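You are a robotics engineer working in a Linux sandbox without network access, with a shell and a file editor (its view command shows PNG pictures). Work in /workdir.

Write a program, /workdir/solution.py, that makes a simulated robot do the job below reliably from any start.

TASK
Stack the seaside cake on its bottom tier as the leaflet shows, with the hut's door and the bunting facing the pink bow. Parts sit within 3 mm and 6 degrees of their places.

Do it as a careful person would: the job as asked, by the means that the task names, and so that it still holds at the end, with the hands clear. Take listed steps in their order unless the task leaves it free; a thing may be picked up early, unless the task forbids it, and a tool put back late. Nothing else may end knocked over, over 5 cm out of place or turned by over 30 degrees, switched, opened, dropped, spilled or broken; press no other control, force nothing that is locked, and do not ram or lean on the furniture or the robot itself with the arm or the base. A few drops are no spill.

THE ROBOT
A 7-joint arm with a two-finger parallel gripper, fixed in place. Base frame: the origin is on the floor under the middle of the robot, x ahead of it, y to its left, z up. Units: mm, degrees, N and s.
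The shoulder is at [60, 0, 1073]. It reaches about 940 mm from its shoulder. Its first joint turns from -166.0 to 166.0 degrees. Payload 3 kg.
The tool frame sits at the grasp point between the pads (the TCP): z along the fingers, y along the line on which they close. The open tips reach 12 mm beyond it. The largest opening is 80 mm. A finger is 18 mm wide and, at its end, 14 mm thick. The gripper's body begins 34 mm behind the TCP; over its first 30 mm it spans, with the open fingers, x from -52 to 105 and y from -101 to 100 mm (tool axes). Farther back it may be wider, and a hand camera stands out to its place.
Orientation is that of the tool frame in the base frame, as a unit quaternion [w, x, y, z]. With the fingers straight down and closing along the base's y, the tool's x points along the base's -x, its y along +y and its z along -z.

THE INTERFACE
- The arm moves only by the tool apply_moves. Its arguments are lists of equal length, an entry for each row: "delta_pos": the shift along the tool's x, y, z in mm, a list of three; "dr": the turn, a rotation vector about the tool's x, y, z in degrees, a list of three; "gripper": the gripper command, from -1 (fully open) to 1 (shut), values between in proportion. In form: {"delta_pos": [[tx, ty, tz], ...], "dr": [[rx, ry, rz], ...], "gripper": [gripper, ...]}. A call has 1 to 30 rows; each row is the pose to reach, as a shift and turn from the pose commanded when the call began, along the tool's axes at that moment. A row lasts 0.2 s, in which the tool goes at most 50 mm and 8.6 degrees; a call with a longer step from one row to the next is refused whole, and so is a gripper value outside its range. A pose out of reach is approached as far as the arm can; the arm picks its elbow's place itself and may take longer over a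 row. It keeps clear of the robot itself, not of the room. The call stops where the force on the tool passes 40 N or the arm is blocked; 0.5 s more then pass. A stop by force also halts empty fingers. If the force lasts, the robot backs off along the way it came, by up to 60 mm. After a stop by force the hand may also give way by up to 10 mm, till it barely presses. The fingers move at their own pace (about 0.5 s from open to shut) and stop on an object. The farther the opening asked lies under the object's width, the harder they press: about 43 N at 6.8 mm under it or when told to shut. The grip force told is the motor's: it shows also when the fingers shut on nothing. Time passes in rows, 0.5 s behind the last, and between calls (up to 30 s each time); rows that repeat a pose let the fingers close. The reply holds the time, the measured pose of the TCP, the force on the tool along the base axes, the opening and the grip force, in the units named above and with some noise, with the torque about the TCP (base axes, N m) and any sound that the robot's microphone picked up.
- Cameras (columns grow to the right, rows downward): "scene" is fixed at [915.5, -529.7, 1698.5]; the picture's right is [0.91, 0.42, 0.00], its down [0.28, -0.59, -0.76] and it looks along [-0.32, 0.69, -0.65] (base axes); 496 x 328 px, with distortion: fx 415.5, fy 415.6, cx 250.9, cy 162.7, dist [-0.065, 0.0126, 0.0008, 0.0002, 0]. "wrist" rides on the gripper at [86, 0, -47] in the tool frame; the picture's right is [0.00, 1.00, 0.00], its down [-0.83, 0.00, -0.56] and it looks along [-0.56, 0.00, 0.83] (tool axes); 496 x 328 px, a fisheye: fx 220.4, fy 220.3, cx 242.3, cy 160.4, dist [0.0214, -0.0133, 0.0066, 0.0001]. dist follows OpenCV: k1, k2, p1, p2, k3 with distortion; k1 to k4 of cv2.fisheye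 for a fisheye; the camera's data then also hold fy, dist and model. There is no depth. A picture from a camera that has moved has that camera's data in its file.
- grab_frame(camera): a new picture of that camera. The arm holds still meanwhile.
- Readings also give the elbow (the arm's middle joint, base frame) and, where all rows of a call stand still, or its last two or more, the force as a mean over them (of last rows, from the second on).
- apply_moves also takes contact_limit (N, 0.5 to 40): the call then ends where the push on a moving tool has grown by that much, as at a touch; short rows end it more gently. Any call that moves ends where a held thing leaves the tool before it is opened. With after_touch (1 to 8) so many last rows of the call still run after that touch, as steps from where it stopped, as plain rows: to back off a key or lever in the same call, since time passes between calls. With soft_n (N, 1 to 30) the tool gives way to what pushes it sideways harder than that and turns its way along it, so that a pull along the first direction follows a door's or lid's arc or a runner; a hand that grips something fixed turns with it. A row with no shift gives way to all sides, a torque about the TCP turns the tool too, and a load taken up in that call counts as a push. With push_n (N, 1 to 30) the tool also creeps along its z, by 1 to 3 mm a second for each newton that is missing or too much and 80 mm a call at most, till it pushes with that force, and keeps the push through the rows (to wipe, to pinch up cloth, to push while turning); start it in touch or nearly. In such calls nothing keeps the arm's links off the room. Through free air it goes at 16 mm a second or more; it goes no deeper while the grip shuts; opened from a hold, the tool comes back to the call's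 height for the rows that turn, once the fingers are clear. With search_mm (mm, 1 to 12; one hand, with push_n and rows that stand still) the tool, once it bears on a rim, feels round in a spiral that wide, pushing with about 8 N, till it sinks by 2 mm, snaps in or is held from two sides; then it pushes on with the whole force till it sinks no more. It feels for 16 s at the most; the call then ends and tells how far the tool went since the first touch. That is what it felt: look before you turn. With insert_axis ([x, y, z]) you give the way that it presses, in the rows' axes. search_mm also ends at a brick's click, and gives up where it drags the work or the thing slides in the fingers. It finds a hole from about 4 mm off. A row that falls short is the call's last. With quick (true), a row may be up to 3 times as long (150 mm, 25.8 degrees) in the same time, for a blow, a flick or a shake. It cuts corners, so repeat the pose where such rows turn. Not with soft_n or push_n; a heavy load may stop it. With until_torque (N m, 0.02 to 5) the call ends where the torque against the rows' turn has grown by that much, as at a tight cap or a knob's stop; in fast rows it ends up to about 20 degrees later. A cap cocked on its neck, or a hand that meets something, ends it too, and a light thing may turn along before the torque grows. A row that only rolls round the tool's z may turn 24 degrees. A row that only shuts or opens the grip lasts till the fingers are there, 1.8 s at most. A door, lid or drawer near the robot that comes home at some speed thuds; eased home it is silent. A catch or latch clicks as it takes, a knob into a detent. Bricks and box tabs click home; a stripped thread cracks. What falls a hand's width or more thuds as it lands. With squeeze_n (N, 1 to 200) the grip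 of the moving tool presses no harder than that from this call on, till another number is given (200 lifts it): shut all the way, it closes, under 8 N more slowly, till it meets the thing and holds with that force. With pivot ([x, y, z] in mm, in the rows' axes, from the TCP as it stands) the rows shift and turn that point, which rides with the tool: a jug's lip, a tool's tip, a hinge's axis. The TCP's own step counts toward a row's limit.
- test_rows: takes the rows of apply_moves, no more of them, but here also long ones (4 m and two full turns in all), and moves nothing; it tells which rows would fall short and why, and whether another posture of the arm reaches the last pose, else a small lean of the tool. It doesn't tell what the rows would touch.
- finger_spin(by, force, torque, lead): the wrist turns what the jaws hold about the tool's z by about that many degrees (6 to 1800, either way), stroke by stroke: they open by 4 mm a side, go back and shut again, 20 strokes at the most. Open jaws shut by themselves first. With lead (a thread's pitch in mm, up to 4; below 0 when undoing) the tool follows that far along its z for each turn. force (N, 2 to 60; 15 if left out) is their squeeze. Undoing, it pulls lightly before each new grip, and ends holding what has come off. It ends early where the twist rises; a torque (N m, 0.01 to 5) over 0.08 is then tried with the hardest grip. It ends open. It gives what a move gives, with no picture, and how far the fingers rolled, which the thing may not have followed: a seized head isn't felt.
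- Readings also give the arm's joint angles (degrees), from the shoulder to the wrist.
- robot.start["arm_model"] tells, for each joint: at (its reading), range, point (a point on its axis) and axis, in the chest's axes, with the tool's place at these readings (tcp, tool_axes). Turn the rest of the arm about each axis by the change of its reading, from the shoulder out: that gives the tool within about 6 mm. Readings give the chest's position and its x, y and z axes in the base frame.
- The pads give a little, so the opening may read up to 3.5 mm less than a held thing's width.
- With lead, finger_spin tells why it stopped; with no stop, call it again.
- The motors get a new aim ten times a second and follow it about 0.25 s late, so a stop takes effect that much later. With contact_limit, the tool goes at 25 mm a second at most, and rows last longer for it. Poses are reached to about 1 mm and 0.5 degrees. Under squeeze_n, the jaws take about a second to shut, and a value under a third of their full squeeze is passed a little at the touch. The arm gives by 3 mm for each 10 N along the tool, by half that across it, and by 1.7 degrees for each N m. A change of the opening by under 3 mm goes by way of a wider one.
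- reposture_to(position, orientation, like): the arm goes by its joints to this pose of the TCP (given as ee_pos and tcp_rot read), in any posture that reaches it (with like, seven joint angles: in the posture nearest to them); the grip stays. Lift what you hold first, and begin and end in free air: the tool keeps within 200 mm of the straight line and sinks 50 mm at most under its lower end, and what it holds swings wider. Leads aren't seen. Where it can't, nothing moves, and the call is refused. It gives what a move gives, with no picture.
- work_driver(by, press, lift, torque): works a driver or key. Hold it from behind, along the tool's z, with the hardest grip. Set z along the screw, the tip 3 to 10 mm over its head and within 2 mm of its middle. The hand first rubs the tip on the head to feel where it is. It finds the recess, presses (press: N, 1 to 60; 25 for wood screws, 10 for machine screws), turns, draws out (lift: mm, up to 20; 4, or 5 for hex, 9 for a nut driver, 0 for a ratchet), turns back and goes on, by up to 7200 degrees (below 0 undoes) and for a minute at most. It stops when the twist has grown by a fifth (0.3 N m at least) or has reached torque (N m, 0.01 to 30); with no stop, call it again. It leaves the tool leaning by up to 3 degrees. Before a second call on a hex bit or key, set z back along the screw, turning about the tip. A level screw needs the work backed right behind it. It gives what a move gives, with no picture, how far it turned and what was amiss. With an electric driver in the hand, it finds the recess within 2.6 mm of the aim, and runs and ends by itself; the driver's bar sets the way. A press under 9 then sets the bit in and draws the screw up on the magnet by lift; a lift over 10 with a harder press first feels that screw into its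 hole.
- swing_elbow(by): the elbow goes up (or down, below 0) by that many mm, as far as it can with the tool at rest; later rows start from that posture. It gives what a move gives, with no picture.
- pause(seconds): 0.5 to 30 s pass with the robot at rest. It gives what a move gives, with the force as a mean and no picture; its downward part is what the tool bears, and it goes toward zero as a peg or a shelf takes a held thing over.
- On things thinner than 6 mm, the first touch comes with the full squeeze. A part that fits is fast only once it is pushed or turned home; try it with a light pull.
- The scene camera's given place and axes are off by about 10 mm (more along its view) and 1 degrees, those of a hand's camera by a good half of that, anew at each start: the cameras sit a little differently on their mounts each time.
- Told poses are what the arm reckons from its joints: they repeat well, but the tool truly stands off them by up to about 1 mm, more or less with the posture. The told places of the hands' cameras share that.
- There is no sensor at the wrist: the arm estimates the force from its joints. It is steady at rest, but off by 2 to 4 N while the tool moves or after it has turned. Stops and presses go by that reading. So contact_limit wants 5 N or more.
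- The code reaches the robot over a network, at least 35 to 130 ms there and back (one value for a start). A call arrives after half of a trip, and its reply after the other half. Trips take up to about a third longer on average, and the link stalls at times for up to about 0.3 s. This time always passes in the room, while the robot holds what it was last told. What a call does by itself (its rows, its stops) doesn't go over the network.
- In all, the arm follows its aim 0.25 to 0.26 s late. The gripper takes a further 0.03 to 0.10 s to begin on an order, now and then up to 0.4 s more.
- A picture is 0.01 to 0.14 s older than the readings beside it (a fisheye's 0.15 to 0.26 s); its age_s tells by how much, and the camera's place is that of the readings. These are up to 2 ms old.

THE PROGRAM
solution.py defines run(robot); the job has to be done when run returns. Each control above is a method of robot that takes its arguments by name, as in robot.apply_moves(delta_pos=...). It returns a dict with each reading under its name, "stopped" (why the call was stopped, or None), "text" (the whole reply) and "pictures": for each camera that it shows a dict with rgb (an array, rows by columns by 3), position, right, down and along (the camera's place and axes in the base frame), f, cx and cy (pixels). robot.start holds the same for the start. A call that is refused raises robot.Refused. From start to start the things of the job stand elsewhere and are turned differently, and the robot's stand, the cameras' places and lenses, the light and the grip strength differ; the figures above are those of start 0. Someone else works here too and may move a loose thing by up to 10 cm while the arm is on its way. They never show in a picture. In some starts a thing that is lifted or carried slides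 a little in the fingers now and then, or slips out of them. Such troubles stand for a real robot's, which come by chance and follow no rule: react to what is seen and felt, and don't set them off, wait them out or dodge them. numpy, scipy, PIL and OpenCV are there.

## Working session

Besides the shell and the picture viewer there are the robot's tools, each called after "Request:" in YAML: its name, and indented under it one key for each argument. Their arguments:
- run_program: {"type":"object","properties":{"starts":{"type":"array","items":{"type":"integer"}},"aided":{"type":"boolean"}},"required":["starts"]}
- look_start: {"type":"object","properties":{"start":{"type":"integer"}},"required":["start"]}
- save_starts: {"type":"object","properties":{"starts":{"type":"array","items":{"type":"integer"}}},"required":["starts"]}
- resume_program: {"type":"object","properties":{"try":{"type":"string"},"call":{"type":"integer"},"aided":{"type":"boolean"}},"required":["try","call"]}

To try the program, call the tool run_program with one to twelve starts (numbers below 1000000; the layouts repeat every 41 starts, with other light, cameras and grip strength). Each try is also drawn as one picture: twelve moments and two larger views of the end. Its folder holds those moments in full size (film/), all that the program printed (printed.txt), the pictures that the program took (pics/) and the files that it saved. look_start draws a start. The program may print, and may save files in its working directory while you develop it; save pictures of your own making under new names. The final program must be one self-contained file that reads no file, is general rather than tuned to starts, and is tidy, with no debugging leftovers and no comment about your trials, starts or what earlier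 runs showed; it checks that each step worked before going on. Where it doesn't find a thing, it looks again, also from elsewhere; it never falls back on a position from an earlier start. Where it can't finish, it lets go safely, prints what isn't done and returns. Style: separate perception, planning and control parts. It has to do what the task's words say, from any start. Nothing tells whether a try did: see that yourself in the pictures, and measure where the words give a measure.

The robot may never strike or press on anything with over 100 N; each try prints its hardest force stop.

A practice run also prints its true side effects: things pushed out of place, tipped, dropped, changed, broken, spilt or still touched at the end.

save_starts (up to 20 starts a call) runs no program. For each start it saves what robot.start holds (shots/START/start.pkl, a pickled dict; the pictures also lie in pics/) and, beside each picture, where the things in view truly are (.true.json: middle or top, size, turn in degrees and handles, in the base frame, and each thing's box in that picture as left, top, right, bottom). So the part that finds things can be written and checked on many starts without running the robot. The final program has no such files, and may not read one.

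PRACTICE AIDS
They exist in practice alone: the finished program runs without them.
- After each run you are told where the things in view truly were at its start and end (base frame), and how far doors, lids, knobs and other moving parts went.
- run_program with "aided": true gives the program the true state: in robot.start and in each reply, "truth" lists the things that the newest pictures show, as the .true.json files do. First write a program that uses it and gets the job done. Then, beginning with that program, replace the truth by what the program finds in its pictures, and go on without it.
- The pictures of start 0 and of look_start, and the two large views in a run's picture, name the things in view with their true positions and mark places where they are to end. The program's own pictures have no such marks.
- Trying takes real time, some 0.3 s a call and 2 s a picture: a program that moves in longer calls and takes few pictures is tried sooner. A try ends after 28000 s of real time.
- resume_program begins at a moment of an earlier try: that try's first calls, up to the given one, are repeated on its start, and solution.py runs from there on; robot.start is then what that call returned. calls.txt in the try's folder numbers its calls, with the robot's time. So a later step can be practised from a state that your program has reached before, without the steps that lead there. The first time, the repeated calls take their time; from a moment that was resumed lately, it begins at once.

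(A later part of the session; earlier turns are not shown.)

```bash
cd /workdir; cat src/c_things.py; cat tmp/lib.py tmp/dbg.py tmp/ed.py tmp/tr.sh
```

```text
def upright_patch(xs, zs, y):
    return np.array([(xs[0], y, zs[0]), (xs[1], y, zs[0]), (xs[1], y, zs[1]), (xs[0], y, zs[1])], float)


def cake(radius, bottom, top, fillet, sides):
    arc = [(radius - fillet * (1 - np.cos(a)), top - fillet * (1 - np.sin(a))) for a in np.radians([0, 30, 60, 90])]
    return lathe([(radius, bottom), *arc], sides=sides)


# Each thing has its origin under its middle and its front towards -y.
TIER_TOP = 80.0
PILLAR_HOLES = [(38, 38), (-38, 38), (-38, -38), (38, -38)]
BALL_HOLE = (69, 0)
BALL_MIDDLE = 30.8


def tier_shape():
    holes = [Mark(circle(9, (x, y, TIER_TOP)), Z, 3) for x, y in PILLAR_HOLES]
    holes.append(Mark(turn(Z, 45)[:3, :3].dot(circle(7.35, (0, 0, TIER_TOP), 4).T).T, Z, 3))
    holes.append(Mark(circle(3, (*BALL_HOLE, TIER_TOP), 16), Z, 6))
    return Shape([Solid(cake(90, 8, TIER_TOP, 5, 72), weight=0.3),
                  Solid(lathe([(109.5, 0), (109.5, 8)], sides=72), weight=0.3)], holes, step=2)


def hut_shape():
    solids = [Solid(prism([(-18, 16), (18, 16), (18, 50.9), (0, 66.8), (-18, 50.9)], (-16, 16)), "pink"),
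              Solid(box((-4.7, 4.7), (-4.7, 4.7), (0, 16)))]
    marks = [Mark(upright_patch((-7.2, 7.2), (16, 42), -16.5), -Y, 1, "blue"),
             Mark(circle(4.2, (0, -16.5, 52.5), 16, X, Z), -Y, 1, "yellow")]
    for side in (-1, 1):
        roof = [(0, 70.5), (22.4 * side, 50.8), (20.6 * side, 48.7), (0, 66.8)]
        solids.append(Solid(prism(roof, (-18.1, 18.1)), "lime"))
        marks.append(Mark(upright_patch((7.7 * side, 12.9 * side), (16, 50.9), -16), -Y, 0.5, "white"))
    return Shape(solids, marks)


def ball_shape():
    stripes = [Solid(sphere(14.1, (0, 0, BALL_MIDDLE), np.linspace(45 * k, 45 * k + 45, 4), 13), colour)
               for k, colour in enumerate(["red", "white", "yellow", "white"] * 2)]
    return Shape([*stripes, Solid(lathe([(1.6, 0), (2.6, 1.5), (2.6, 17.7)], sides=16))])


def pillar_shape():
    collar = [(9.6 + 3.5 * np.cos(a), 41.7 + 4.3 * np.sin(a)) for a in np.radians(np.arange(-90, 91, 22.5))]
    return Shape([Solid(lathe([(7.2, 0), (8.7, 2), (8.7, 37.4)])), Solid(lathe(collar, sides=24), weight=0.5),
                  Solid(lathe([(9.6, 46), (9.6, 104.4)]), weight=0.6), Solid(lathe([(12.5, 104.4), (12.5, 115.5)]))],
                 [Mark(circle(5.3, (0, 0, 115.5), 24), Z, 2)])


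def plate_shape():
    angles = np.linspace(0, 2 * np.pi, 128, endpoint=False)[:, None]
    rim = circle(70.4 + 2.6 * np.abs(np.cos(8 * angles)), (0, 0, 0), 128)
    solids = [Solid(lathe([(70.4, 9), (70.4, 13.5)], sides=48), weight=0),
              Solid(lathe([(6, 13.5), (6, 42), (1.5, 47)], sides=24))]
    solids += [Solid(lathe([(5, 0), (5, 9)], x, y, 12), weight=0) for x, y in PILLAR_HOLES]
    return Shape(solids, [Mark(rim + 13.5 * Z, Z), Mark(rim + 9 * Z, Z, 0.3)], step=2)


def top_tier_shape():
    tower = np.linspace((12, 62.2), (10.1, 96.3), 5)
    solids = [Solid(lathe(tower[k:k + 2], sides=24), "white" if k % 2 else "red") for k in range(4)]
    solids += [Solid(cake(50, 0, 62.2, 6, 48), "sky", 0.7), Solid(lathe([(13, 96.3), (13, 99.3)], sides=24), "red"),
               Solid(lathe([(7.2, 99.3), (7.2, 106.3)], sides=16), "yellow", 0.5),
               Solid(lathe([(9.1, 106.3), (0, 112)], sides=16), "red")]
    return Shape(solids, [Mark(circle(2.6, (x, 0, 62.2), 16), Z, 5) for x in (-34, 34)])


def arch_shape():
    solids = [Solid(box((-34, 34), (-2.25, 2.25), (92.4, 99.9)), "wood")]
    for x in (-34, 34):
        solids += [Solid(lathe([(2.4, 2), (2.4, 102)], x, sides=16), "wood"), Solid(sphere(4, (x, 0, 105.2)), "pink"),
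                   Solid(lathe([(1.2, 0), (2.4, 2), (1, 10)], x, sides=16), "wood", 6)]
    flag = np.array([(-5.65, 92.4), (5.65, 92.4), (5.65, 79.6), (0, 72.2), (-5.65, 79.6)])
    solids += [Solid(prism(flag + (x, 0), (-0.4, 0.4)), colour, 0.5)
               for x, colour in zip(range(-24, 25, 12), ["yellow", "blue", "pink", "blue", "yellow"])]
    return Shape(solids)


def leaflet_shape():
    page = prism([(-96.5, 0), (54, 265.5), (56, 265.5), (-94.5, 0)], (-210, 210))[:, [1, 0, 2]]
    return Shape([Solid(page), Solid(page + 2 * Y, "wood", weight=0)], step=8)


FINGER = Shape([Solid(box((-10, 10), (0, 15), (-13, 13))),
                Solid(np.vstack([box((-10, 10), (2, 20), (-8,)), box((-12, 12), (14, 42), (-34,))]))], step=5)


@dataclass
class Grip:
    """The tool's pose in a part's frame, the part's width there, and how unwelcome that hold is."""
    pose: np.ndarray
    width: float
    cost: float


def grips(point, width, azimuths, leans, cost=0.0, short=0.0, frame=np.eye(4)):
    """Holds round a point of a part; short keeps the fingers back by that much."""
    return [Grip(frame @ tool_pose(point, azimuth, lean) @ shift(z=-short), width, cost)
            for azimuth in azimuths for lean in leans]


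def either_way(first, last):
    return [sign * lean for sign in (-1, 1) for lean in range(first, last + 1, 6)]


def tilted(degrees, rolls):
    """What points up in a part's frame when it lies tilted that far, on each of these sides."""
    return [(turn(Z, roll) @ turn(Y, degrees))[:3, 2] for roll in rolls]


ALL_ROUND = range(0, 360, 15)
ANY_LEAN = range(-90, 91, 6)


@dataclass(eq=False)
class Kind:
    name: str
    shape: Shape
    period: float = 360.0  # the turn about its z after which it fits its place again
    peg: float = 0.0  # how deep it sinks into its place
    grips: list = field(default_factory=list)
    lying: list = field(default_factory=list)
    wobble: float = 3.0  # how far its tilt may differ from that of the nearest way to rest
    sockets: list = field(default_factory=list)  # the kinds that it bears, and where


HUT = Kind("beach hut", hut_shape(), 360, 16,
           grips((0, 0, 42), 32, (0, 180), ANY_LEAN) + grips((0, 0, 50.8), 44, (90, 270), ANY_LEAN, cost=4)
           + grips((0, 0, 58), 35, (0, 180), ANY_LEAN, cost=4)
           + grips((0, 0, 29), 36, (90, 270), either_way(54, 90), short=6)
           + grips((0, 0, 4), 9.4, range(0, 360, 90), either_way(90, 132), cost=6, short=3),
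           tilted(83, (0, 180)) + tilted(86, (90, 270)) + tilted(138.7, (0, 180)))
BALL = Kind("beach ball", ball_shape(), 15, 18, grips((0, 0, BALL_MIDDLE), 28, ALL_ROUND, ANY_LEAN, short=5)
            + grips((0, 0, BALL_MIDDLE), 28, ALL_ROUND, ANY_LEAN, cost=4, short=7.5),
            tilted(70, range(0, 180, 30)) + tilted(100, range(0, 180, 45)), wobble=15)
PILLAR = Kind("cake pillar", pillar_shape(), 15, 38, grips((0, 0, 109), 25, ALL_ROUND, ANY_LEAN)
              + grips((0, 0, 109), 25, (0, 180), ANY_LEAN, cost=1, short=7)
              + grips((0, 0, 74), 19.2, (0, 180), either_way(60, 120), cost=3, short=6)
              + grips((0, 0, 18), 17.4, (0, 180), either_way(78, 132), cost=6, short=6), tilted(90.5, (0,)))
ARCH = Kind("bunting arch", arch_shape(), 180, 20, grips((0, 0, 97), 4, (0, 180), range(-30, 31, 6))
            + [grip for x in (-34, 34) for grip in grips((x, 0, 58), 4.8, (90, 270), (-90, 90), cost=4, short=12)],
            tilted(89, (90, 270)))
TOP_TIER = Kind("top tier", top_tier_shape(), 180, 33.5, grips((0, 0, 83), 21.5, ALL_ROUND, range(-66, 67, 6))
                + grips((-31, 0, 0), 62, (90, 270), range(-48, 49, 6), cost=6, short=36, frame=turn(Y, 90)),
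                tilted(90, (0,)), sockets=[(ARCH, shift(z=62.2 - ARCH.peg))])
PLATE = Kind("separator plate", plate_shape(), 22.5, 9, grips((0, 0, 32), 12, ALL_ROUND, range(-42, 43, 6)),
             sockets=[(TOP_TIER, shift(z=13.5))])
TIER = Kind("bottom tier", tier_shape(),
            sockets=[(HUT, shift(z=TIER_TOP - HUT.peg)), (BALL, shift(*BALL_HOLE, TIER_TOP - BALL.peg)),
                     *[(PILLAR, shift(x, y, TIER_TOP - PILLAR.peg)) for x, y in PILLAR_HOLES], (PLATE, shift(z=148.3))])
FOAM = Kind("foam block", Shape([Solid(box((-75, 75), (-65, 65), (0, 24.5)), "foam")], step=4), 180,
            sockets=[(ARCH, turn(Z, side) @ shift(y=38.3, z=4)) for side in (0, 180)])
RACK = Kind("pillar block", Shape([Solid(box((-58, 58), (-58, 58), (0, 30.5)), "wood")], step=4), 90,
            sockets=[(PILLAR, shift(x, y, 4)) for x in (-32, 32) for y in (-32, 32)])
LEAFLET = Kind("leaflet", leaflet_shape())
PARTS = (HUT, BALL, PILLAR, PLATE, TOP_TIER, ARCH)
ROUND = (BALL, PILLAR, PLATE, TOP_TIER)
ARCH_PLAY = 2.3  # how far the arch can lean either way in its holes


def nearest_rest(kind, pose):
    """What would point up in the part's frame if it settled from this pose on a level surface."""
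    ups = [Z] + [turn(Z, roll)[:3, :3] @ up for up in kind.lying for roll in range(0, 360, 3 if kind in ROUND else 360)]
    return max(ups, key=lambda up: up @ pose[2, :3])


@dataclass(eq=False)
class Thing:
    kind: Kind
    pose: np.ndarray = None  # None while it isn't known

    @property
    def middle(self):
        return carry(self.pose, self.kind.shape.centre[None])[0]

    @property
    def tilt(self):
        return angle_between(self.pose[:3, 2], Z)
import pickle,sys,time,glob,json
for f in sorted(glob.glob('/workdir/src/[a-z]_*.py')): exec(compile(open(f).read(),f,'exec'))
def Pose(r):
    q=r['tcp_rot']; T=shift(*r['ee_pos']); T[:3,:3]=Rotation.from_quat([*q[1:],q[0]]).as_matrix(); return T
def at(x,y,z,yaw): return shift(x,y,z)@turn(Z,yaw)
def show(T): return 'p %s yaw %.2f tilt %.2f'%(T[:3,3].round(2),heading(T[:3,0]),angle_between(T[:3,2],Z))
np.set_printoptions(suppress=True,linewidth=200)
def logviews(run,O,f='log.pkl'):
    out=[]
    for tag,p,T,w in pickle.load(open(f'/workdir/runs/{run}/{f}','rb')):
        v=View(p,T,w,O); v.rgb=p['rgb']; v.tag=tag; out.append(v)
    return out
def overlay(v,items,size=400,pad=12,screens=(),box_=None,draw=True):
    ls=[Outline(s,p,v,screens,2) for s,p in items]; px=np.vstack([l.pixels for l in ls if len(l.points)] or [np.array([[0,0],[496,328.]])])
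    lo,hi=px.min(0)-pad,px.max(0)+pad
    if box_ is not None: lo,hi=np.array(box_[:2]),np.array(box_[2:])
    c=(lo+hi)/2; k=size/(hi-lo).max()
    M=np.array([[-k,0,size/2+k*c[0]],[0,-k,size/2+k*c[1]]])
    im=cv2.warpAffine(v.rgb[:,:,::-1],M,(size,size),flags=cv2.INTER_CUBIC)
    for l in ls:
        if not len(l.points) or not draw: continue
        t=l.match(np.zeros(len(l.points)),0.8)[0]
        for q,g in zip(l.pixels@M[:,:2].T+M[:,2],t): cv2.circle(im,(int(q[0]*16),int(q[1]*16)),14,(255,0,0) if g>0.4 else (0,0,255),-1,cv2.LINE_AA,4)
    return im
def sheet(ims,cols,f='/workdir/tmp/s.png'):
    ims=list(ims)
    while len(ims)%cols: ims.append(ims[0]*0)
    cv2.imwrite(f,np.vstack([np.hstack(ims[i:i+cols]) for i in range(0,len(ims),cols)]))
_d=open('/workdir/tmp/dev.py').read(); exec(_d[_d.index('import inspect'):]); exec(open('/workdir/tmp/models.py').read())
def O24():
    O=Optics(); O.correction=nudge([6.77,2.42,12.6,.17,.35,-.42]); return O
def picviews(run,O,names=None):
    out=[]; st=pickle.load(open('/workdir/shots/%d/start.pkl'%(int(run.split('start')[1])%41),'rb')); v=View(st['pictures']['wrist'],Pose(st),80,O); M=inverse(v.tool)@v.told
    for f in sorted(glob.glob(f'/workdir/runs/{run}/pics/*wrist.json')):
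        p=json.load(open(f)); p['rgb']=cv2.imread(f[:-4]+'png')[:,:,::-1].copy(); v=View(p,np.eye(4),80,O); v.tool=v.told@inverse(M); v.rgb=p['rgb']; out.append(v)
    return out
def truth0(n):
    T={}
    for c in ('scene','wrist'):
        for t in json.load(open(f'/workdir/shots/{n%41}/pics/000_{c}.true.json'))['things']: T[(t['name'],tuple(t['centre']))]=t
    return list(T.values())
KINDS={k.name:k for k in (TIER,HUT,BALL,PILLAR,PLATE,TOP_TIER,ARCH)}
def truethings(tr,dz=0):
    out=[]
    for t in tr:
        if t['name'] in KINDS and t['tilt']<5:
            out.append(Thing(KINDS[t['name']],at(*t['centre'][:2],t['foot_top_z'][0]+dz,t['yaw'])))
    P=[t.pose for t in out if t.kind is PILLAR]; A=[t.pose for t in out if t.kind is ARCH][0]
    out.append(Thing(RACK,at(*np.mean([p[:2,3] for p in P],0),740+dz,heading(P[0][:3,0])))); out.append(Thing(FOAM,A@shift(y=-38.3,z=-4)))
    return out
KINDS.update({k.name:k for k in (FOAM,RACK,LEAFLET)})
def runlog(run):
    out=[]; f=open(f'/workdir/runs/{run}/views.pkl','rb')
    while True:
        try: out.append(pickle.load(f))
        except EOFError: return out
def mkview(d):
    O=Optics(); O.correction=d['corr']; O.cast=d['cast']; v=View(d['p'],d['tool'],d['w'],O); v.rgb=d['p']['rgb']; return v
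def mkscene(d):
    s=d['scene']; sc=Scene(s['things'][0][1],ConvexHull(s['outline'])); sc.table=s['table']; sc.things+=[Thing(KINDS[n],p) for n,p in s['things'][1:]]; return sc
def planner(n): return Planner(pickle.load(open(f'/workdir/shots/{n%41 if n%41<40 else 0}/start.pkl','rb')))
KINDS.update({'junk '+k.name:Kind('junk '+k.name,k.shape) for k in PARTS})


# ---- development logging (not part of the final file)
import pickle, time, os, traceback
np.set_printoptions(suppress=True, linewidth=200)
LOG = open('trace.txt', 'w', buffering=1); NV = [0]; T0 = time.time(); B = [None]
def say(*a): print('%6.1f' % (B[0].arm.reading['t'] if B[0] else 0), *a, file=LOG)
def show(T): return 'None' if T is None else 'p%s y%.1f t%.1f' % (T[:3, 3].round(1), heading(T[:3, 0]), angle_between(T[:3, 2], Z))
def _wrap(cls, name, after=None, before=None):
    old = getattr(cls, name)
    def new(self, *a, **k):
        pre = before(self, *a, **k) if before else None; t0 = time.time()
        r = old(self, *a, **k)
        if after: after(self, r, pre, time.time() - t0, *a, **k)
        return r
    setattr(cls, name, new)
KNOWN = {'stops so far','stopped','text','t','ee_pos','tcp_rot','contact_force','ft_torque','gripper_width','gripper_force','joint angles','elbow','chest position','chest axes','pictures','truth','mean force',"joints allow a turn about the tool's z of",'arm_model'}
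def _follow(self, r, pre, dt, poses, **k):
    l = self.reading; extra = {a: b for a, b in l.items() if a not in KNOWN and not a.startswith('stopped in')}
    if (l['stopped'] and 'as much as was asked' not in l['stopped']) or extra: say('   follow', l['stopped'] and l['stopped'][:70], extra, l['ee_pos'], 'w', l['gripper_width'])
_wrap(Arm, 'follow', _follow)
def _picture(self):
    r = self.robot.grab_frame(camera='wrist'); self.truth = r.get('truth'); self.last = r['pictures']['wrist']; return self.last
Arm.picture = _picture
def _snap(self, v, pre, dt):
    v.n = NV[0]; NV[0] += 1
    st = None if self.scene is None else dict(table=self.scene.table, outline=self.scene.outline.points[self.scene.outline.vertices], things=[(t.kind.name, t.pose) for t in self.scene.things])
    with open('views.pkl', 'ab') as f: pickle.dump(dict(p=self.arm.last, tool=v.tool, w=v.opening, corr=self.optics.correction, cast=self.optics.cast, scene=st, held=self.held and self.scene.things.index(self.held), truth=self.arm.truth, t=self.arm.reading['t']), f)
_wrap(Pilot, 'snap', _snap)
def _err(thing):
    tr = [t for t in (B[0].arm.truth or []) if t['name'] == thing.kind.name]
    if not tr or thing.pose is None: return ''
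    t = min(tr, key=lambda t: np.linalg.norm(thing.middle - t['centre']))
    return 'ERR %s y%.0f t%d' % ((thing.middle - t['centre']).round(1), wrap(heading(thing.pose[:3, 0]) - t['yaw'], thing.kind.period), t['tilt'])
_wrap(Scene, 'locate', lambda s, r, p, dt, th, vs: say('locate', th.kind.name, [v.n for v in vs], r, show(th.pose), r and '%.2f' % s.support(th, vs), _err(th), '%.1fs' % dt))
_wrap(Pilot, 'gauge', lambda s, r, p, dt, vs: say('gauge', show(r), difference(np.eye(4), s.optics.correction).round(2), s.optics.cast.round(2)))
_wrap(Planner, 'transfer', lambda s, r, p, dt, sc, th, seats: say('transfer', th.kind.name, r[0] and (round(r[0].cost, 1), r[0].width, 'lean %.0f/%.0f' % (angle_between((th.pose @ r[0].pose)[:3, 2], -Z), angle_between(r[0].pose[:3, 2], -Z)), 'seat' if r[1][0][0].base else show(r[1][0][0].pose)), '%.1fs' % dt))
_wrap(Planner, 'rake', lambda s, r, p, dt, sc, th: say('rake', th.kind.name, r and [show(x) for x in r], '%.1fs' % dt))
_wrap(Builder, 'pick', lambda s, r, p, dt, th, g: say('picked', th.kind.name, 'v', NV[0] - 1, 'w', s.arm.opening))
def _sight(s, r, pre, dt, seat):
    th = s.pilot.held; v = s.pilot.lastview
    say('sight', v.n, 'hand', difference(np.eye(4), s.pilot.in_hand @ inverse(pre[0])).round(1), '%.2f' % s.scene.support(th, [v]), *(('base', difference(pre[1], seat.base.pose).round(1)[[0, 1, 2, 5]], '%.2f' % s.scene.support(seat.base, [v])) if seat.base else ()), 'w', s.arm.opening, _err(th))
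_wrap(Pilot, 'snap', lambda s, v, p, dt: setattr(s, 'lastview', v))
_wrap(Builder, 'sight', _sight, lambda s, seat: (s.pilot.in_hand, seat.base and seat.base.pose))
_wrap(Arm, 'press', lambda s, r, p, dt, d, f: say('press', round(d, 1), f, r, 'went %.1f' % (p[2, 3] - s.pose[2, 3]), 'side', (s.pose - p)[:2, 3].round(1), s.reading['contact_force']), lambda s, d, f: s.pose)
_wrap(Builder, 'confirm', lambda s, r, p, dt, th, seat, e: say('released', th.kind.name, 'v', NV[0] - 1, difference(seat.pose, th.pose).round(1), '%.2f' % s.scene.support(th, [s.pilot.lastview]), _err(th)))
_wrap(Scene, 'gone_from', lambda s, r, p, dt, th, vs: r and say('GONE', th.kind.name, [v.n for v in vs], _err(th)))
_wrap(Scene, 'in_doubt', lambda s, r, p, dt, th, vs: r and say('DOUBT', th.kind.name, [v.n for v in vs], _err(th)))
_wrap(Builder, 'place', lambda s, r, p, dt, seats: (r and seats[0].base) or say('place', bool(seats[0].base), r))
def _sb(self, *a): Exception.__init__(self, *a); say('SETBACK', *a, 'v', NV[0] - 1)
Setback.__init__ = _sb
_wrap(Builder, '__init__', lambda s, r, p, dt, robot: B.__setitem__(0, s))
_wrap(Arm, 'take_posture', lambda s, r, p, dt, T, j: (not r or np.abs(s.joints - j).max() > 15) and say('posture', r, j.round(), s.joints.round(), s.reading['stopped']))
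def sub(p,a,b,n=1):
    s=open(p).read(); assert s.count(a)>=1,(p,a); open(p,'w').write(s.replace(a,b,n))
def between(p,a,b,new):
    s=open(p).read(); i=s.index(a); j=s.index(b,i) if b else len(s); open(p,'w').write(s[:i]+new+s[j:])
#!/bin/bash
# trace without the routine lines, from the first trouble on
awk '/SETBACK|GONE|DOUBT|rake|follow|False/ {on=1} on' /workdir/runs/$1/trace.txt | grep -v -E "^ *[0-9.]+ (sight|press|gauge|picked|released)" | grep -v "'seat')" | sed 's/np.float64//' | cut -c1-${3:-160} | head -${2:-30}
```

```bash
cd /workdir; cat src/e_search.py; cat tmp/v17.py tmp/rnd2.py
```

```text
def tier_from_holes(view):
    """The bottom tier's pose, but for quarter turns, from its four holes round a fifth; None if it isn't shown."""
    grey = view.tones[..., 0]
    dark = (grey < 0.68 * cv2.morphologyEx(grey, cv2.MORPH_CLOSE, np.ones((35, 35)))) & (view.usable > 0)
    _, _, stats, middles = cv2.connectedComponentsWithStats(dark.astype(np.uint8))
    width, height, area = stats[:, 2:].T
    spots = view.on_plane(middles[(area >= 4) & (area < 900) & (area > 0.45 * width * height)], view.eye[2] - 1)
    spots = (spots - view.eye) @ (1, 1j, 0)
    spread, found = np.hypot(*PILLAR_HOLES[0]), []
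    for centre, corner in itertools.permutations(spots, 2):
        arm = corner - centre
        if 100 < spread / abs(arm) < 650 and 0 <= np.angle(arm) < 1.7:
            gaps = np.abs(centre + arm * 1j ** np.arange(4)[:, None] - spots)
            if gaps.min(1).max() < 0.15 * abs(arm):
                corners = spots[gaps.argmin(1)]
                centre, arm = corners.mean(), np.mean(corners / 1j ** np.arange(4))
                top = view.eye + np.array([centre.real, centre.imag, -1]) * spread / abs(arm)
                pose = shift(*top - TIER_TOP * Z) @ turn(Z, np.angle(arm, deg=True) - 45)
                pose = fit(TIER.shape, pose, [view], (5, 5, 10, 2, 2, 3), blurs=(2.5, 1.5, 1, 0.7))
                found.append((edge_support(TIER.shape, pose, [view]), pose))
    support, pose = max(found, key=lambda pair: pair[0], default=(0, None))
    return pose if support > 0.45 else None


def tier_front(views, pose):
    """The tier's pose turned by quarters so that the ball's hole and the pink bow are where they belong."""
    def signs(turned):
        hole = carry(turned, np.vstack([[*BALL_HOLE, TIER_TOP], circle(7, (*BALL_HOLE, TIER_TOP), 8)]))
        bow, total = carry(turned, box(range(-20, 21, 4), (-93,), range(10, 31, 4))), 0
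        for view in views:
            if view.sees(hole, []).all():
                grey = view.tones[view.index(view.project(hole))][:, 0]
                total += 1 - grey[0] / np.median(grey[1:])
            seen = bow[view.sees(bow, [(TIER.shape, turned)])]
            total += np.sum(view.colours()[view.index(view.project(seen))][:, COLOUR_INDEX["pink"]] > -1) / len(bow)
        return total

    return max((pose @ turn(Z, angle) for angle in (0, 90, 180, 270)), key=signs)


def calibrate(views, sightings):
    """Finds the camera's true seat from sightings of the tier; returns the tier's pose and the scatter in pixels."""
    holes = np.array([(x, y, TIER_TOP) for x, y in [(0, 0), *PILLAR_HOLES]])
    first = shift(*sightings[0][:3, 3]) @ turn(Z, heading(sightings[0][:3, 0]))
    pixels = [view.project(carry(nearest_turn(pose, first, 90), holes)) for view, pose in zip(views, sightings)]

    def tier_at(state):
        return first @ shift(*state[6:9]) @ turn(Z, state[9])

    def misses(state):
        points = carry(tier_at(state), holes)
        rows = [view.project(points, view.told @ nudge(state[:6])) - seen for view, seen in zip(views, pixels)]
        return np.r_[np.ravel(rows), 0.3 * state[:6] / (6, 6, 10, 0.6, 0.6, 0.6)]

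    result = least_squares(misses, np.zeros(10), loss="soft_l1", f_scale=0.5)
    views[0].optics.correction = nudge(result.x[:6])
    return tier_at(result.x), result.fun[:-6].std()


def colour_cast(views, sightings):
    """The hue that the white icing has in the pictures."""
    icing = [view.chroma[view.index(view.project(carry(pose, circle(25, TIER_TOP * Z))))]
             for view, pose in zip(views, sightings)]
    return np.median(np.vstack(icing), axis=0)


def table_outline(views, tier):
    """The outline of the table top that the tier stands on."""
    ticks = np.arange(-1200, 1201, 15)
    places = box(ticks, ticks, (0,)) + tier[:3, 3]
    votes = np.zeros(len(places))
    for view in views:
        pixels = view.index(view.project(places))
        votes += (view.colours()[pixels][:, COLOUR_INDEX["table"]] > -0.5) * view.usable[pixels]
    mask = cv2.morphologyEx((votes > 0).astype(np.uint8).reshape(len(ticks), -1), cv2.MORPH_OPEN, np.ones((3, 3)))
    labels = cv2.connectedComponents(mask)[1].ravel()
    around = labels[(labels > 0) & (np.linalg.norm(places - tier[:3, 3], axis=1) < 250)]
    return ConvexHull(places[labels == np.bincount(around).argmax(), :2])


class Evidence:
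    """How much better each colour would explain each pixel of a view than the table and the known things do."""

    def __init__(self, view, scene, screens):
        self.view = view
        height, width = view.usable.shape
        self.rays = view.rays(box(np.arange(0.5, height, 2), np.arange(0.5, width, 2), (0,))[:, 1::-1])
        depths, colours = view.cast_rays(self.rays, screens)
        bare = np.isinf(depths)
        self.depths = np.where(bare, (scene.table - view.eye[2]) / np.minimum(self.rays[:, 2], -0.01), depths)
        colours[bare & (scene.beyond_table(view.eye + self.rays * self.depths[:, None]) < -5)] = COLOUR_INDEX["table"]
        colours, trust = (np.kron(a.reshape(height // 2, -1), np.ones((2, 2), a.dtype))
                          for a in (colours, np.where(bare, 1, 0.6)))
        logs = view.colours()
        pale = logs[..., [COLOUR_INDEX[name] for name in ("white", "table", "foam", "wood")]].max(-1)
        known = np.where(colours < 0, pale, np.take_along_axis(logs, colours[..., None], -1)[..., 0])
        gains = (logs - known[..., None]) * view.usable[..., None]
        self.gains = np.where(gains > 0, gains * trust[..., None], gains * (colours >= 0)[..., None])

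    def rate(self, shape, poses, count):
        """For each pose: the gain over the shape's silhouette, the gain left over just round it, and its size."""
        points, colours = carry(poses, shape.skin[:count]), shape.skin_colours[:count]
        distances = np.linalg.norm(points - self.view.eye, axis=-1)
        normals = shape.skin_normals[:count] @ np.swapaxes(poses[:, :3, :3], 1, 2)
        pixels, middles = self.view.project(points), self.view.project(carry(poses, shape.centre[None]))
        rows, columns = self.view.index(pixels)
        shown = distances < self.depths[rows // 2 * (self.gains.shape[1] // 2) + columns // 2] + 8
        areas = np.maximum(np.sum(normals * (self.view.eye - points), -1) / distances, 0) * (400 / distances) ** 2
        areas *= shown * self.view.usable[rows, columns]
        inner = self.gains[rows, columns, colours]
        outer = self.gains[(*self.view.index(middles + 1.3 * (pixels - middles)), colours)]
        beyond = 1.3 ** 2 * np.maximum(outer, 0) - np.maximum(inner, 0)
        return np.mean(areas * inner, 1), np.mean(areas * beyond, 1), areas.mean(1)

    def spots(self, colour, heights, random):
        """Places at these heights over what is known, drawn where that colour is unexplained."""
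        gains = cv2.blur(self.gains[::2, ::2, colour], (2, 2)).ravel()
        chances = np.maximum(gains - 1, 0) ** 2 * (self.rays[:, 2] < -0.25) + 1e-9
        picks = random.choice(len(chances), len(heights), p=chances / chances.sum())
        return self.view.eye + self.rays[picks] * (self.depths[picks] + heights / self.rays[picks, 2])[:, None]


def likeness(shape, poses, evidence, count=400):
    """For each pose, how much of the views the shape explains there, and how well its colours agree."""
    gains, beyond, sizes = np.sum([each.rate(shape, poses, count) for each in evidence], axis=0)
    gains = gains - np.maximum(beyond, 0)
    return gains, gains / (sizes + 0.03)


def dropped(shape, poses, relief, sunk=0.0):
    """The poses, each raised or lowered until the shape rests on what is under it, or has sunk that far into it."""
    points = carry(poses, np.vstack([shape.corners[::len(shape.corners) // 60 + 1], shape.skin[:60]]))
    floors = points[..., 2].min(1, keepdims=True)
    gaps = relief.gaps(points) + np.maximum(floors + sunk - points[..., 2], 0)
    poses = poses.copy()
    poses[:, 2, 3] -= np.minimum(gaps.min(1), floors[:, 0] - relief.table)
    return poses


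def guesses(shape, up, evidence, count, random):
    """Poses with that side up, each of which puts some vivid point of the shape on a pixel of its colour."""
    rest = swing(up, Z)
    upper = shape.skin_normals @ up > -0.3
    vivid = upper & (shape.skin_colours != COLOUR_INDEX["white"])
    picks = random.choice(np.flatnonzero(vivid if vivid.mean() > 0.1 else upper), count)
    poses = nudges(np.outer(random.uniform(0, 360, count), np.r_[0, 0, 0, Z])) @ rest
    anchors = np.einsum("nij,nj->ni", poses[:, :3, :3], shape.skin[picks])
    heights = anchors[:, 2] - carry(rest, shape.corners)[:, 2].min()
    sources = random.integers(len(evidence), size=count)
    for source, colour in set(zip(sources, shape.skin_colours[picks])):
        these = (sources == source) & (shape.skin_colours[picks] == colour)
        poses[these, :3, 3] = evidence[source].spots(colour, heights[these], random) - anchors[these]
    return poses


def climb(shape, poses, evidence, relief, sunk, tilt, random):
    """Slides, turns and tilts resting poses at random, keeping what explains the views better; the best come first."""
    for scale, count in zip(np.geomspace(1, 0.1, 9), np.geomspace(100, 400, 9).astype(int)):
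        steps = random.normal(0, scale, (len(poses), 12, 6)) * (shape.radius / 4, shape.radius / 4, 0, tilt, tilt, 25)
        steps[:, 0] = 0
        middles = nudges(np.c_[carry(poses, shape.centre[None])[:, 0], np.zeros((len(poses), 3))])[:, None]
        trials = middles @ nudges(steps.reshape(-1, 6)).reshape(-1, 12, 4, 4) @ inverse(middles) @ poses[:, None]
        trials = dropped(shape, trials.reshape(-1, 4, 4), relief, sunk)
        gains = likeness(shape, trials, evidence, count)[0].reshape(-1, 12)
        poses = trials.reshape(-1, 12, 4, 4)[np.arange(len(poses)), gains.argmax(1)]
        poses = poses[np.argsort(-gains.max(1))[:max(3, len(poses) * 3 // 4)]]
    return poses


def search(kind, evidence, relief, askew):
    """Poses at which the kind's colours best explain the views: as it rests on a level surface, or else askew."""
    random, shape, found = np.random.default_rng(0), kind.shape, []
    rests = [([Z], 0), ([Z], kind.peg), (kind.lying, 0)] if kind.peg else [([Z], 0)]
    if askew:
        rolls = (0,) if kind in ROUND else range(0, 360, 60)
        rests = [([up for tilt in range(first, first + 60, 15) for up in tilted(tilt, rolls)], 0)
                 for first in (10, 70, 130)]
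    for ups, sunk in rests:
        starts = []
        for up in ups:
            poses = dropped(shape, guesses(shape, up, evidence, 1500 // min(len(ups), 5), random), relief, sunk)
            starts.extend(poses[np.argsort(-likeness(shape, poses, evidence, 80)[0])[:max(16 // len(ups), 5)]])
        if starts:
            found.extend(climb(shape, np.array(starts), evidence, relief, sunk, 15 * askew, random)[:3])
    return found


def pillars_on_icing(tier, views, relief):
    """Poses of a pillar lying on the white tier, where colour tells nothing: both its sides run along edges."""
    ticks, heights = np.arange(-84, 85, 3), np.linspace(4, 112, 19)
    radii = np.interp(heights, (36, 40, 47, 103, 105), (8.7, 13, 9.6, 9.6, 12.5))[:, None]
    middles = carry(tier, box(ticks, ticks, (TIER_TOP + 13,)))
    middles = middles[np.abs(relief.gaps(middles) - 13) < 3]
    greys = [np.log(cv2.GaussianBlur(view.tones[..., 0], (0, 0), 0.8) + 6) for view in views]
    slopes = [(cv2.Sobel(grey, -1, 1, 0) + 1j * cv2.Sobel(grey, -1, 0, 1)) * view.usable
              for grey, view in zip(greys, views)]
    found = []
    for angle in range(0, 360, 4):
        pose = turn(Z, angle) @ turn(Y, 90) @ shift(z=-PILLAR.shape.centre[2])
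        axis, scores = middles[:, None] + carry(pose, heights[:, None] * Z), 0
        for view, slope in zip(views, slopes):
            aside = unit(np.cross(middles - view.eye, pose[:3, 2]))[:, None]
            for side in (-1, 1):
                pixels = view.project(axis + side * radii * aside)
                edges = slope[view.index(pixels)] / (unit(pixels[:, -1:] - pixels[:, :1]) @ (1, 1j))[:, [0]]
                across = np.maximum(np.abs(edges.imag) - np.abs(edges.real), 0)
                scores += np.sqrt(np.mean(across ** 2 / (across ** 2 + 0.06), axis=1))
        scores = scores * (relief.gaps(axis, 4).min(1) > 0)
        found.append((scores.max(), shift(*middles[scores.argmax()]) @ pose))
    return [pose for _, pose in sorted(found, key=lambda pair: -pair[0])[:4]]


def best_turn(shape, pose, views, screens, turns):
    """The pose turned about its own z so that the marks on the shape match best."""
    return max((pose @ turn(Z, angle) for angle in turns),
               key=lambda turned: edge_support(shape, turned, views, screens, drawn_only=True))


class Scene:
    """What is known of the table and the things on it."""

    def __init__(self, tier_pose, outline):
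        self.tier = Thing(TIER, tier_pose)
        self.table, self.outline = tier_pose[2, 3], outline
        self.things = [self.tier]

    def all(self, kind):
        return [thing for thing in self.things if thing.kind is kind]

    def present(self, *without):
        return [thing for thing in self.things if thing.pose is not None and thing not in without]

    def screens(self, *without):
        return [(thing.kind.shape, thing.pose) for thing in self.present(*without)]

    def relief(self, *without):
        return Relief(self.table, self.present(*without))

    def beyond_table(self, points):
        return (points[:, :2] @ self.outline.equations[:, :2].T + self.outline.equations[:, 2]).max(1)

    def support(self, thing, views, pose=None):
        return edge_support(thing.kind.shape, thing.pose if pose is None else pose, views, self.screens(thing))

    def fitted(self, thing, views, freedom, pose=None, **options):
        pose = thing.pose if pose is None else pose
        return fit(thing.kind.shape, pose, views, freedom, self.screens(thing), **options)

    def leant(self, arch, views, pose):
        """The arch's pose, leant in its holes as the views show it."""
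        return max((pose @ turn(X, lean) for lean in np.linspace(-ARCH_PLAY, ARCH_PLAY, 5)),
                   key=lambda leant: self.support(arch, views, leant))

    def refined(self, thing, views, pose):
        """The pose fitted as closely as the way in which the thing rests allows."""
        kind, blurs = thing.kind, (6, 4, 2.5, 1.5, 1, 0.7)
        reach = max(5, kind.shape.radius / 12)
        freedom = (reach, reach, 1.5, kind.wobble, kind.wobble, 10)
        if angle_between(pose[:3, 2], Z) < 1 and abs(pose[2, 3] - self.table) < 1.5:
            pose = shift(*pose[:2, 3], self.table) @ turn(Z, heading(pose[:3, 0]))
            freedom = (reach, reach, 0.05, 0.05, 0.05, 10)
        elif angle_between(nearest_rest(kind, pose), pose[2, :3]) > 4:
            freedom = (reach, reach, 4, 12, 12, 10)
        elif kind is ARCH and pose[2, 2] > 0.9:
            pose, freedom = self.leant(thing, views, pose), (2, 2, 1, 1.5, 1.5, 2)
        pose = self.fitted(thing, views, freedom, pose, blurs=blurs)
        if kind in (PLATE, TOP_TIER, TIER):
            pose = best_turn(kind.shape, pose, views, self.screens(thing), np.arange(0, kind.period, 3.75))
            pose = self.fitted(thing, views, freedom, pose, blurs=blurs[2:])
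        return pose

    def in_fingers(self, thing, view):
        """The pose of a held thing; it is taken to have slid only where that fits the view clearly better."""
        def score(pose):
            return self.support(thing, [view], pose)

        near = self.fitted(thing, [view], (0.6, 0.8, 0.4, 1, 1, 1.5), frame=view.tool)
        starts = [(0, (12, 8, 5, 3))] + [(rise, (3,)) for rise in (-15, -10, -5, 5) if score(near) < 0.7]
        far = max((self.fitted(thing, [view], (5, 1, 5, 2, 6, 4), shift(z=rise) @ thing.pose, frame=view.tool,
                               blurs=(*wide, 2, 1.5, 1, 0.7)) for rise, wide in starts), key=score)
        return far if score(far) > score(near) + 0.08 else near

    def remeasure(self, base, riders, views):
        """Corrects a base's place by a little, if the views bear that out; the things that ride on it go along."""
        blurs = (4, 2.5, 1.5, 1, 0.7) if base is self.tier else (1.5, 1, 0.7)
        pose = self.fitted(base, views, (1, 1, 0.05, 0.02, 0.02, 0.5), blurs=blurs)
        if self.support(base, views, pose) > self.support(base, views) - 0.03:
            motion = pose @ inverse(base.pose)
            for thing in [base, *riders]:
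                thing.pose = motion @ thing.pose

    def sockets(self, thing):
        """The free places at which other things could bear the thing."""
        places = [base.pose @ local for base in self.present()
                  for kind, local in base.kind.sockets if kind is thing.kind]
        return [place for place in places
                if all(np.linalg.norm(other.pose[:3, 3] - place[:3, 3]) > 10 for other in self.present(thing))]

    def _candidates(self, thing, views, evidence):
        """Batches of rough poses for the thing, from the likeliest sort of place to the oddest."""
        def best(poses):
            gains = likeness(kind.shape, np.array(poses), evidence)[0] if poses else np.zeros(0)
            return [poses[i] for i in np.argsort(-gains)[:4]]

        kind, relief = thing.kind, self.relief(thing)
        yield best(self.sockets(thing))
        yield best(search(kind, evidence, relief, askew=False)) + ([] if thing.pose is None else [thing.pose])
        if kind is PILLAR:
            yield pillars_on_icing(self.tier.pose, views, relief)
        if kind in PARTS:
            yield best(search(kind, evidence, relief, askew=True))

    def locate(self, thing, views):
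        """Looks for the thing in the views and tells whether it was found; if so, it is given its new pose."""
        evidence, found = [Evidence(view, self, self.screens(thing)) for view in views], []
        for batch in self._candidates(thing, views, evidence):
            for pose in (self.refined(thing, views, rough) for rough in batch):
                (gain,), (agreement,) = likeness(thing.kind.shape, pose[None], evidence)
                support = self.support(thing, views, pose)
                if support > (0.42 if agreement > 0.3 else 0.52) and agreement > -0.1:
                    found.append((max(gain, 0.01) * (0.5 + support), support, pose))
            found.sort(key=lambda entry: -entry[0])
            if found and found[0][1] > 0.62:
                break
        if found:
            thing.pose = found[0][2]
        return bool(found)

    def gone_from(self, thing, views):
        """Whether one of the views plainly shows that the thing is no longer where it was."""
        shape = thing.kind.shape
        points, colours = carry(thing.pose, shape.skin[:150]), np.unique(shape.skin_colours)
        for view in views:
            facing = np.sum(shape.skin_normals[:150] @ thing.pose[:3, :3].T * unit(view.eye - points), axis=1) > 0.5
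            seen = facing & view.sees(points, self.screens(thing))
            near = np.linalg.norm(thing.middle - view.eye) < (260 if thing.kind is ARCH else 650)
            if near and seen.sum() > 0.6 * facing.sum():
                logs = view.colours()[view.index(view.project(points[seen]))]
                if np.mean(logs[:, colours].max(1) > -1.2) < 0.4:
                    return True
        return False

    def in_doubt(self, thing, views):
        """Whether the views speak against the thing's being within a few millimetres of its pose."""
        lines = outlines(thing.kind.shape, thing.pose, views, self.screens(thing), 2)
        shown = sum(line.weights.sum() for line in lines)
        pose = self.fitted(thing, views, (1, 1, 1, 0.5, 0.5, 1), blurs=(2.5, 1.5, 1, 0.7))
        return self.gone_from(thing, views) or (shown > 70 and self.support(thing, views, pose) < 0.42)

    def follow_tier(self, riders, views):
        """Finds the bottom tier anew, with the things that ride on it; tells whether it was found."""
        offsets = [inverse(self.tier.pose) @ thing.pose for thing in riders]
        for thing in riders:
            thing.pose = None
        found = self.locate(self.tier, views)
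        self.tier.pose = tier_front(views, self.tier.pose) if found else self.tier.pose
        for thing, offset in zip(riders, offsets):
            thing.pose = self.tier.pose @ offset
        return found
import sys; sys.argv=sys.argv[:1]
exec(open('/workdir/tmp/why.py').read().split('\nif A:')[0])
L=runlog('035_start317'); P=planner(317); V=True
pickle.dump([L[50],L[62]],open('tmp/w317.pkl','wb'))
for i in (50,62):
    sc=mkscene(L[i]); th=sc.all(BALL)[0]; rel=sc.relief(th); gs=holds_from_above(th,sc.table)
    rs=reasons(P,np.array([th.pose@g.pose for g in gs[::3]]),rel,48,[(np.eye(4),shift(z=-70)),(shift(z=45),np.eye(4))])
    print(i,show(th.pose),len(gs),Counter(r.split('[')[0]+r[-2:] for r in rs).most_common(6),'edge',sc.beyond_table(th.middle[None]),len(shoves(sc,th,rel)))
im=L[62]['p']['rgb'][:,:,::-1]; sheet([plan_pic(sc,496)[60:388],im],2)
import sys; A=sys.argv[1:]; sys.argv=sys.argv[:1]
exec(open('/workdir/tmp/why.py').read().replace('A=sys.argv[1:]; ','').split('\nif A:')[0])
def setup(seed,kinds):
    rng=np.random.default_rng(seed); n=int(rng.integers(40)); kind=KINDS[kinds[seed%len(kinds)]]; sc=scene_of(n); seats=recipe(sc)
    idx=[i for i,s in enumerate(seats) if s.kind is kind]; k=idx[int(rng.integers(len(idx)))]; used=[]
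    for s in seats[:k]:
        t=[t for t in sc.all(s.kind) if t not in used][0]; used.append(t); t.pose=s.pose; s.filled=t
    th=[t for t in sc.all(kind) if t not in used][0]; rel=sc.relief(th); m=th.middle.copy()
    while True:
        u=rng.uniform(); a=rng.uniform(0,6.3); xy=(m*(1-u)+sc.tier.middle*u)[:2]+rng.uniform(10,110)*np.array([np.cos(a),np.sin(a)])
        lay(sc,th,kind.lying[int(rng.integers(min(4,len(kind.lying))))] if kind.lying else Z,xy,rng.uniform(0,360))
        P=carry(th.pose,np.vstack([kind.shape.skin,kind.shape.corners])); P[:,2]=sc.table
        if rel.gaps(P,2).min()>-1 and sc.beyond_table(P).max()<0: break
    return n,sc,th,[s for s in seats if s.kind is kind and not s.filled],[t for t in sc.things if t not in used and t is not th and t.kind in PARTS]
if __name__=='__main__':
    ims=[]; C=Counter()
    for seed in eval(A[0]):
        n,sc,th,seats,loose=setup(seed,A[1].split(',')); P=planner(n); log=[]; t0=time.time(); pic=plan_pic(sc,400); res='loop'
        for k in range(6):
            g,pl=P.transfer(sc,th,seats)
            if g: res='ok'; log.append('seat' if pl[0] is seats else 'park'); break
            has=bool(P.grasps(th,sc.relief(th)))
            if k==0:
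                bl=[t.kind.name for t in loose if np.linalg.norm(t.middle-th.middle)<220 and P.grasps(th,sc.relief(th,t))] if not has else ['HASGRASP']; log.append(bl)
            r=P.rake(sc,th)
            if not r: res='stuck'; break
            s=(r[1]-r[0])[:3,3]; th.pose=shift(*(s-7*unit(s)))@th.pose; log.append('rake%.0f'%(np.linalg.norm(s)-7))
        C[th.kind.name,res]+=1
        if len(log)>1 or res!='ok': print(seed,'L%d'%n,th.kind.name,res,log,'%.0fs'%(time.time()-t0),flush=True)
        if res!='ok' and len(ims)<12: cv2.putText(pic,str(seed),(5,25),0,0.8,(255,255,255),2); ims.append(pic); sheet(ims,4,'/workdir/tmp/s_%s.png'%A[2])
    print(sorted(C.items()))
```

```bash
cd /workdir; ls runs | tail -14; cat runs/035*317/trace.txt | cut -c1-170 | sed -n 20,120p
```

```text
034_start310
034_start311
035_start300
035_start301
035_start304
035_start311
035_start312
035_start313
035_start314
035_start315
035_start316
035_start317
035_start318
035_start319
 136.9 place False False
 144.1 sight 14 hand [-0.9  0.6 -0.6 -0.1 -0.1  0. ] 0.62 w 35.8 ERR [-0.  -0.   0.7] y-0 t86
 146.9 sight 15 hand [ 0.2 -0.5 -0.2  0.1 -0.   0. ] 0.67 w 35.8 ERR [ 0.1 -0.2  1.1] y-0 t86
 151.1 press 8.7 12 False went 2.6 side [0.4 0.2] [-2.3, -2.4, 9.9]
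 155.8 place False True
 155.8 SETBACK the beach hut had to be put back v 15
 180.8 locate beach hut [18, 19] True p[544.2 530.  755.1] y-47.3 t86.5 0.83 ERR [-0.9 -0.1  0.2] y-0 t86 4.2s
 180.8 transfer beach hut (np.float64(9.1), 36, 'lean 9/78', 'p[206.6 487.5 804.7] y-27.9 t0.0') 31.1s
 208.4 picked beach hut v 20 w 35.8
 224.0 sight 21 hand [ 2.1 -0.3 -0.4  0.  -0.   0.1] 0.74 w 35.8 ERR [0.5 0.  0.3] y0 t1
 225.7 SETBACK the beach hut has shifted in the fingers v 21
 237.6 place False False
 245.2 sight 24 hand [-0.9  0.5 -0.9 -0.  -0.2 -0.1] 0.63 w 35.8 ERR [-0.2 -0.5  0.8] y-0 t86
 247.9 sight 25 hand [-0.   0.3 -0.3 -0.  -0.1  0. ] 0.66 w 35.8 ERR [ 0.3 -0.8  1.4] y-0 t86
 254.9 press 8.9 12 True went 2.2 side [0.5 0.5] [-0.4, 0.1, -1.4]
 258.8 place False True
 258.8 SETBACK the beach hut had to be put back v 25
 283.8 locate beach hut [28, 29] True p[543.7 530.1 755.3] y-47.5 t86.3 0.83 ERR [-0.4 -1.1  0.6] y-0 t86 4.0s
 283.8 transfer beach hut (np.float64(9.0), 36, 'lean 8/78', 'p[206.6 487.4 804.8] y-27.9 t0.0') 24.3s
 310.5 picked beach hut v 30 w 35.8
 325.6 sight 31 hand [ 1.3 -0.3  0.1  0.2 -0.1  0.2] 0.75 w 35.8 ERR [-0.1 -1.1  0.9] y0 t0
 328.1 sight 32 hand [-0.   0.2 -0.2 -0.1  0.1 -0. ] 0.81 w 35.8 ERR [ 0.5 -0.7  0.3] y0 t0
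 333.5 press 24 12 False went 23.3 side [ 1.2 -0.8] [-0.9, 3.2, 4.4]
 338.2 place False True
 351.8 locate beach hut [33, 34] True p[206.3 486.5 803.9] y32.1 t0.3 0.82 ERR [-0.6 -0.4  0.2] y0 t0 6.9s
 351.8 transfer beach hut (np.float64(0.5), 32, 'lean 0/0', 'seat') 1.9s
 372.3 picked beach hut v 35 w 31.7
 377.4 sight 36 hand [ 0.   0.6 -0.4 -0.1 -0.6  0.5] 0.81 base [ 0.1 -0.1  0.   0. ] 0.91 w 31.7 ERR [-0.4 -0.9  0.2] y-0 t0
 379.9 sight 37 hand [ 0.5  0.   0.2 -0.1 -0.2 -0. ] 0.85 base [ 0.4  0.1  0.  -0. ] 0.89 w 31.7 ERR [-0.9 -0.8  0.7] y-0 t1
 385.2 press 24 12 False went 22.2 side [0.6 0.2] [-1.9, -0.6, 1.6]
 389.7 released beach hut v 38 [ 1.   0.1 -0.   0.   0.   0.3] 0.88 ERR [ 0.3 -0.9  1.1] y0 t0
 402.4 locate beach ball [39, 40] True p[575.4 458.8 742.9] y142.9 t70.0 0.90 ERR [ 0.  -0.   0.6] y-6 t70 7.1s
 402.4 transfer beach ball (np.float64(8.5), 28, 'lean 6/64', 'seat') 12.9s
 430.2    follow stopped in row 5: the held thing left the tool; the commanded pose is  {} [595.8, 478.9, 798.4] w 0.0
 430.2 SETBACK the beach ball slipped out of the fingers v 41
 443.6 locate beach ball [42, 43] True p[572.3 447.6 742.9] y157.8 t65.8 0.83 ERR [-3.2 -2.4  2.1] y1 t70 2.3s
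 459.5 locate beach ball [44, 45] True p[570.6 450.4 743.6] y149.2 t71.3 0.86 ERR [-0.5 -0.3  0.8] y7 t70 7.1s
 459.5 transfer beach ball (np.float64(10.8), 28, 'lean 18/53', 'seat') 24.3s
 485.5 picked beach ball v 46 w 26.3
 494.9    follow stopped in row 2: the held thing left the tool; the commanded pose is  {} [295.8, 482.2, 916.0] w 0.0
 494.9 SETBACK the beach ball slipped out of the fingers v 46
 507.3 locate beach ball [47, 48] True p[307.2 429.1 745.6] y-104.3 t74.0 0.82 ERR [-1.  -0.1  1.8] y2 t70 2.6s
 519.6 locate beach ball [49, 50] True p[307.8 429.9 743.6] y-105.3 t70.7 0.86 ERR [-0.6  0.4  1. ] y1 t70 2.8s
 519.6 transfer beach ball None 0.7s
 519.6 rake beach ball ['p[287.6 476.1 768.2] y135.0 t150.0', 'p[320.9 442.9 768.2] y135.0 t150.0'] 2.8s
 552.3 locate beach ball [51, 52] True p[328.9 410.5 743.4] y-107.1 t70.8 0.89 ERR [-0.4 -0.1  0.7] y-2 t70 2.2s
 552.3 transfer beach ball None 0.4s
 552.3 rake beach ball ['p[304.9 448.1 767.9] y150.0 t150.0', 'p[328.2 434.6 767.9] y150.0 t150.0'] 2.8s
 585.5 locate beach ball [53, 54] True p[339.9 406.2 743.7] y-104.0 t70.7 0.87 ERR [-0.3 -0.2  1.1] y-1 t70 2.4s
 585.5 transfer beach ball None 0.5s
 585.5 rake beach ball None 0.1s
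 585.5 SETBACK there is no way to take hold of the beach ball v 54
 612.1 locate beach ball [57, 58] True p[339.8 406.2 743.1] y-101.9 t70.3 0.89 ERR [-0.4 -0.2  0.7] y1 t70 3.2s
 612.1 transfer beach ball None 0.5s
 612.1 rake beach ball None 0.3s
 612.1 SETBACK there is no way to take hold of the beach ball v 58
 637.0 locate beach ball [61, 62] True p[339.8 406.1 743.3] y-102.8 t70.3 0.87 ERR [-0.4 -0.3  0.9] y0 t70 2.0s
 637.0 transfer beach ball None 0.4s
 637.0 rake beach ball None 0.1s
 637.0 SETBACK there is no way to take hold of the beach ball v 62
 663.6 locate beach ball [65, 66] True p[339.7 406.2 743.4] y-102.3 t70.5 0.88 ERR [-0.5 -0.1  0.9] y1 t70 3.1s
 663.6 transfer beach ball None 0.7s
 663.6 rake beach ball None 0.4s
 663.6 SETBACK there is no way to take hold of the beach ball v 66
 689.1 locate beach ball [69, 70] True p[340.  406.1 743.5] y-102.6 t70.5 0.89 ERR [-0.3 -0.3  1. ] y0 t70 4.4s
 689.1 transfer beach ball None 0.4s
 689.1 rake beach ball None 0.1s
 689.1 SETBACK there is no way to take hold of the beach ball v 70
```

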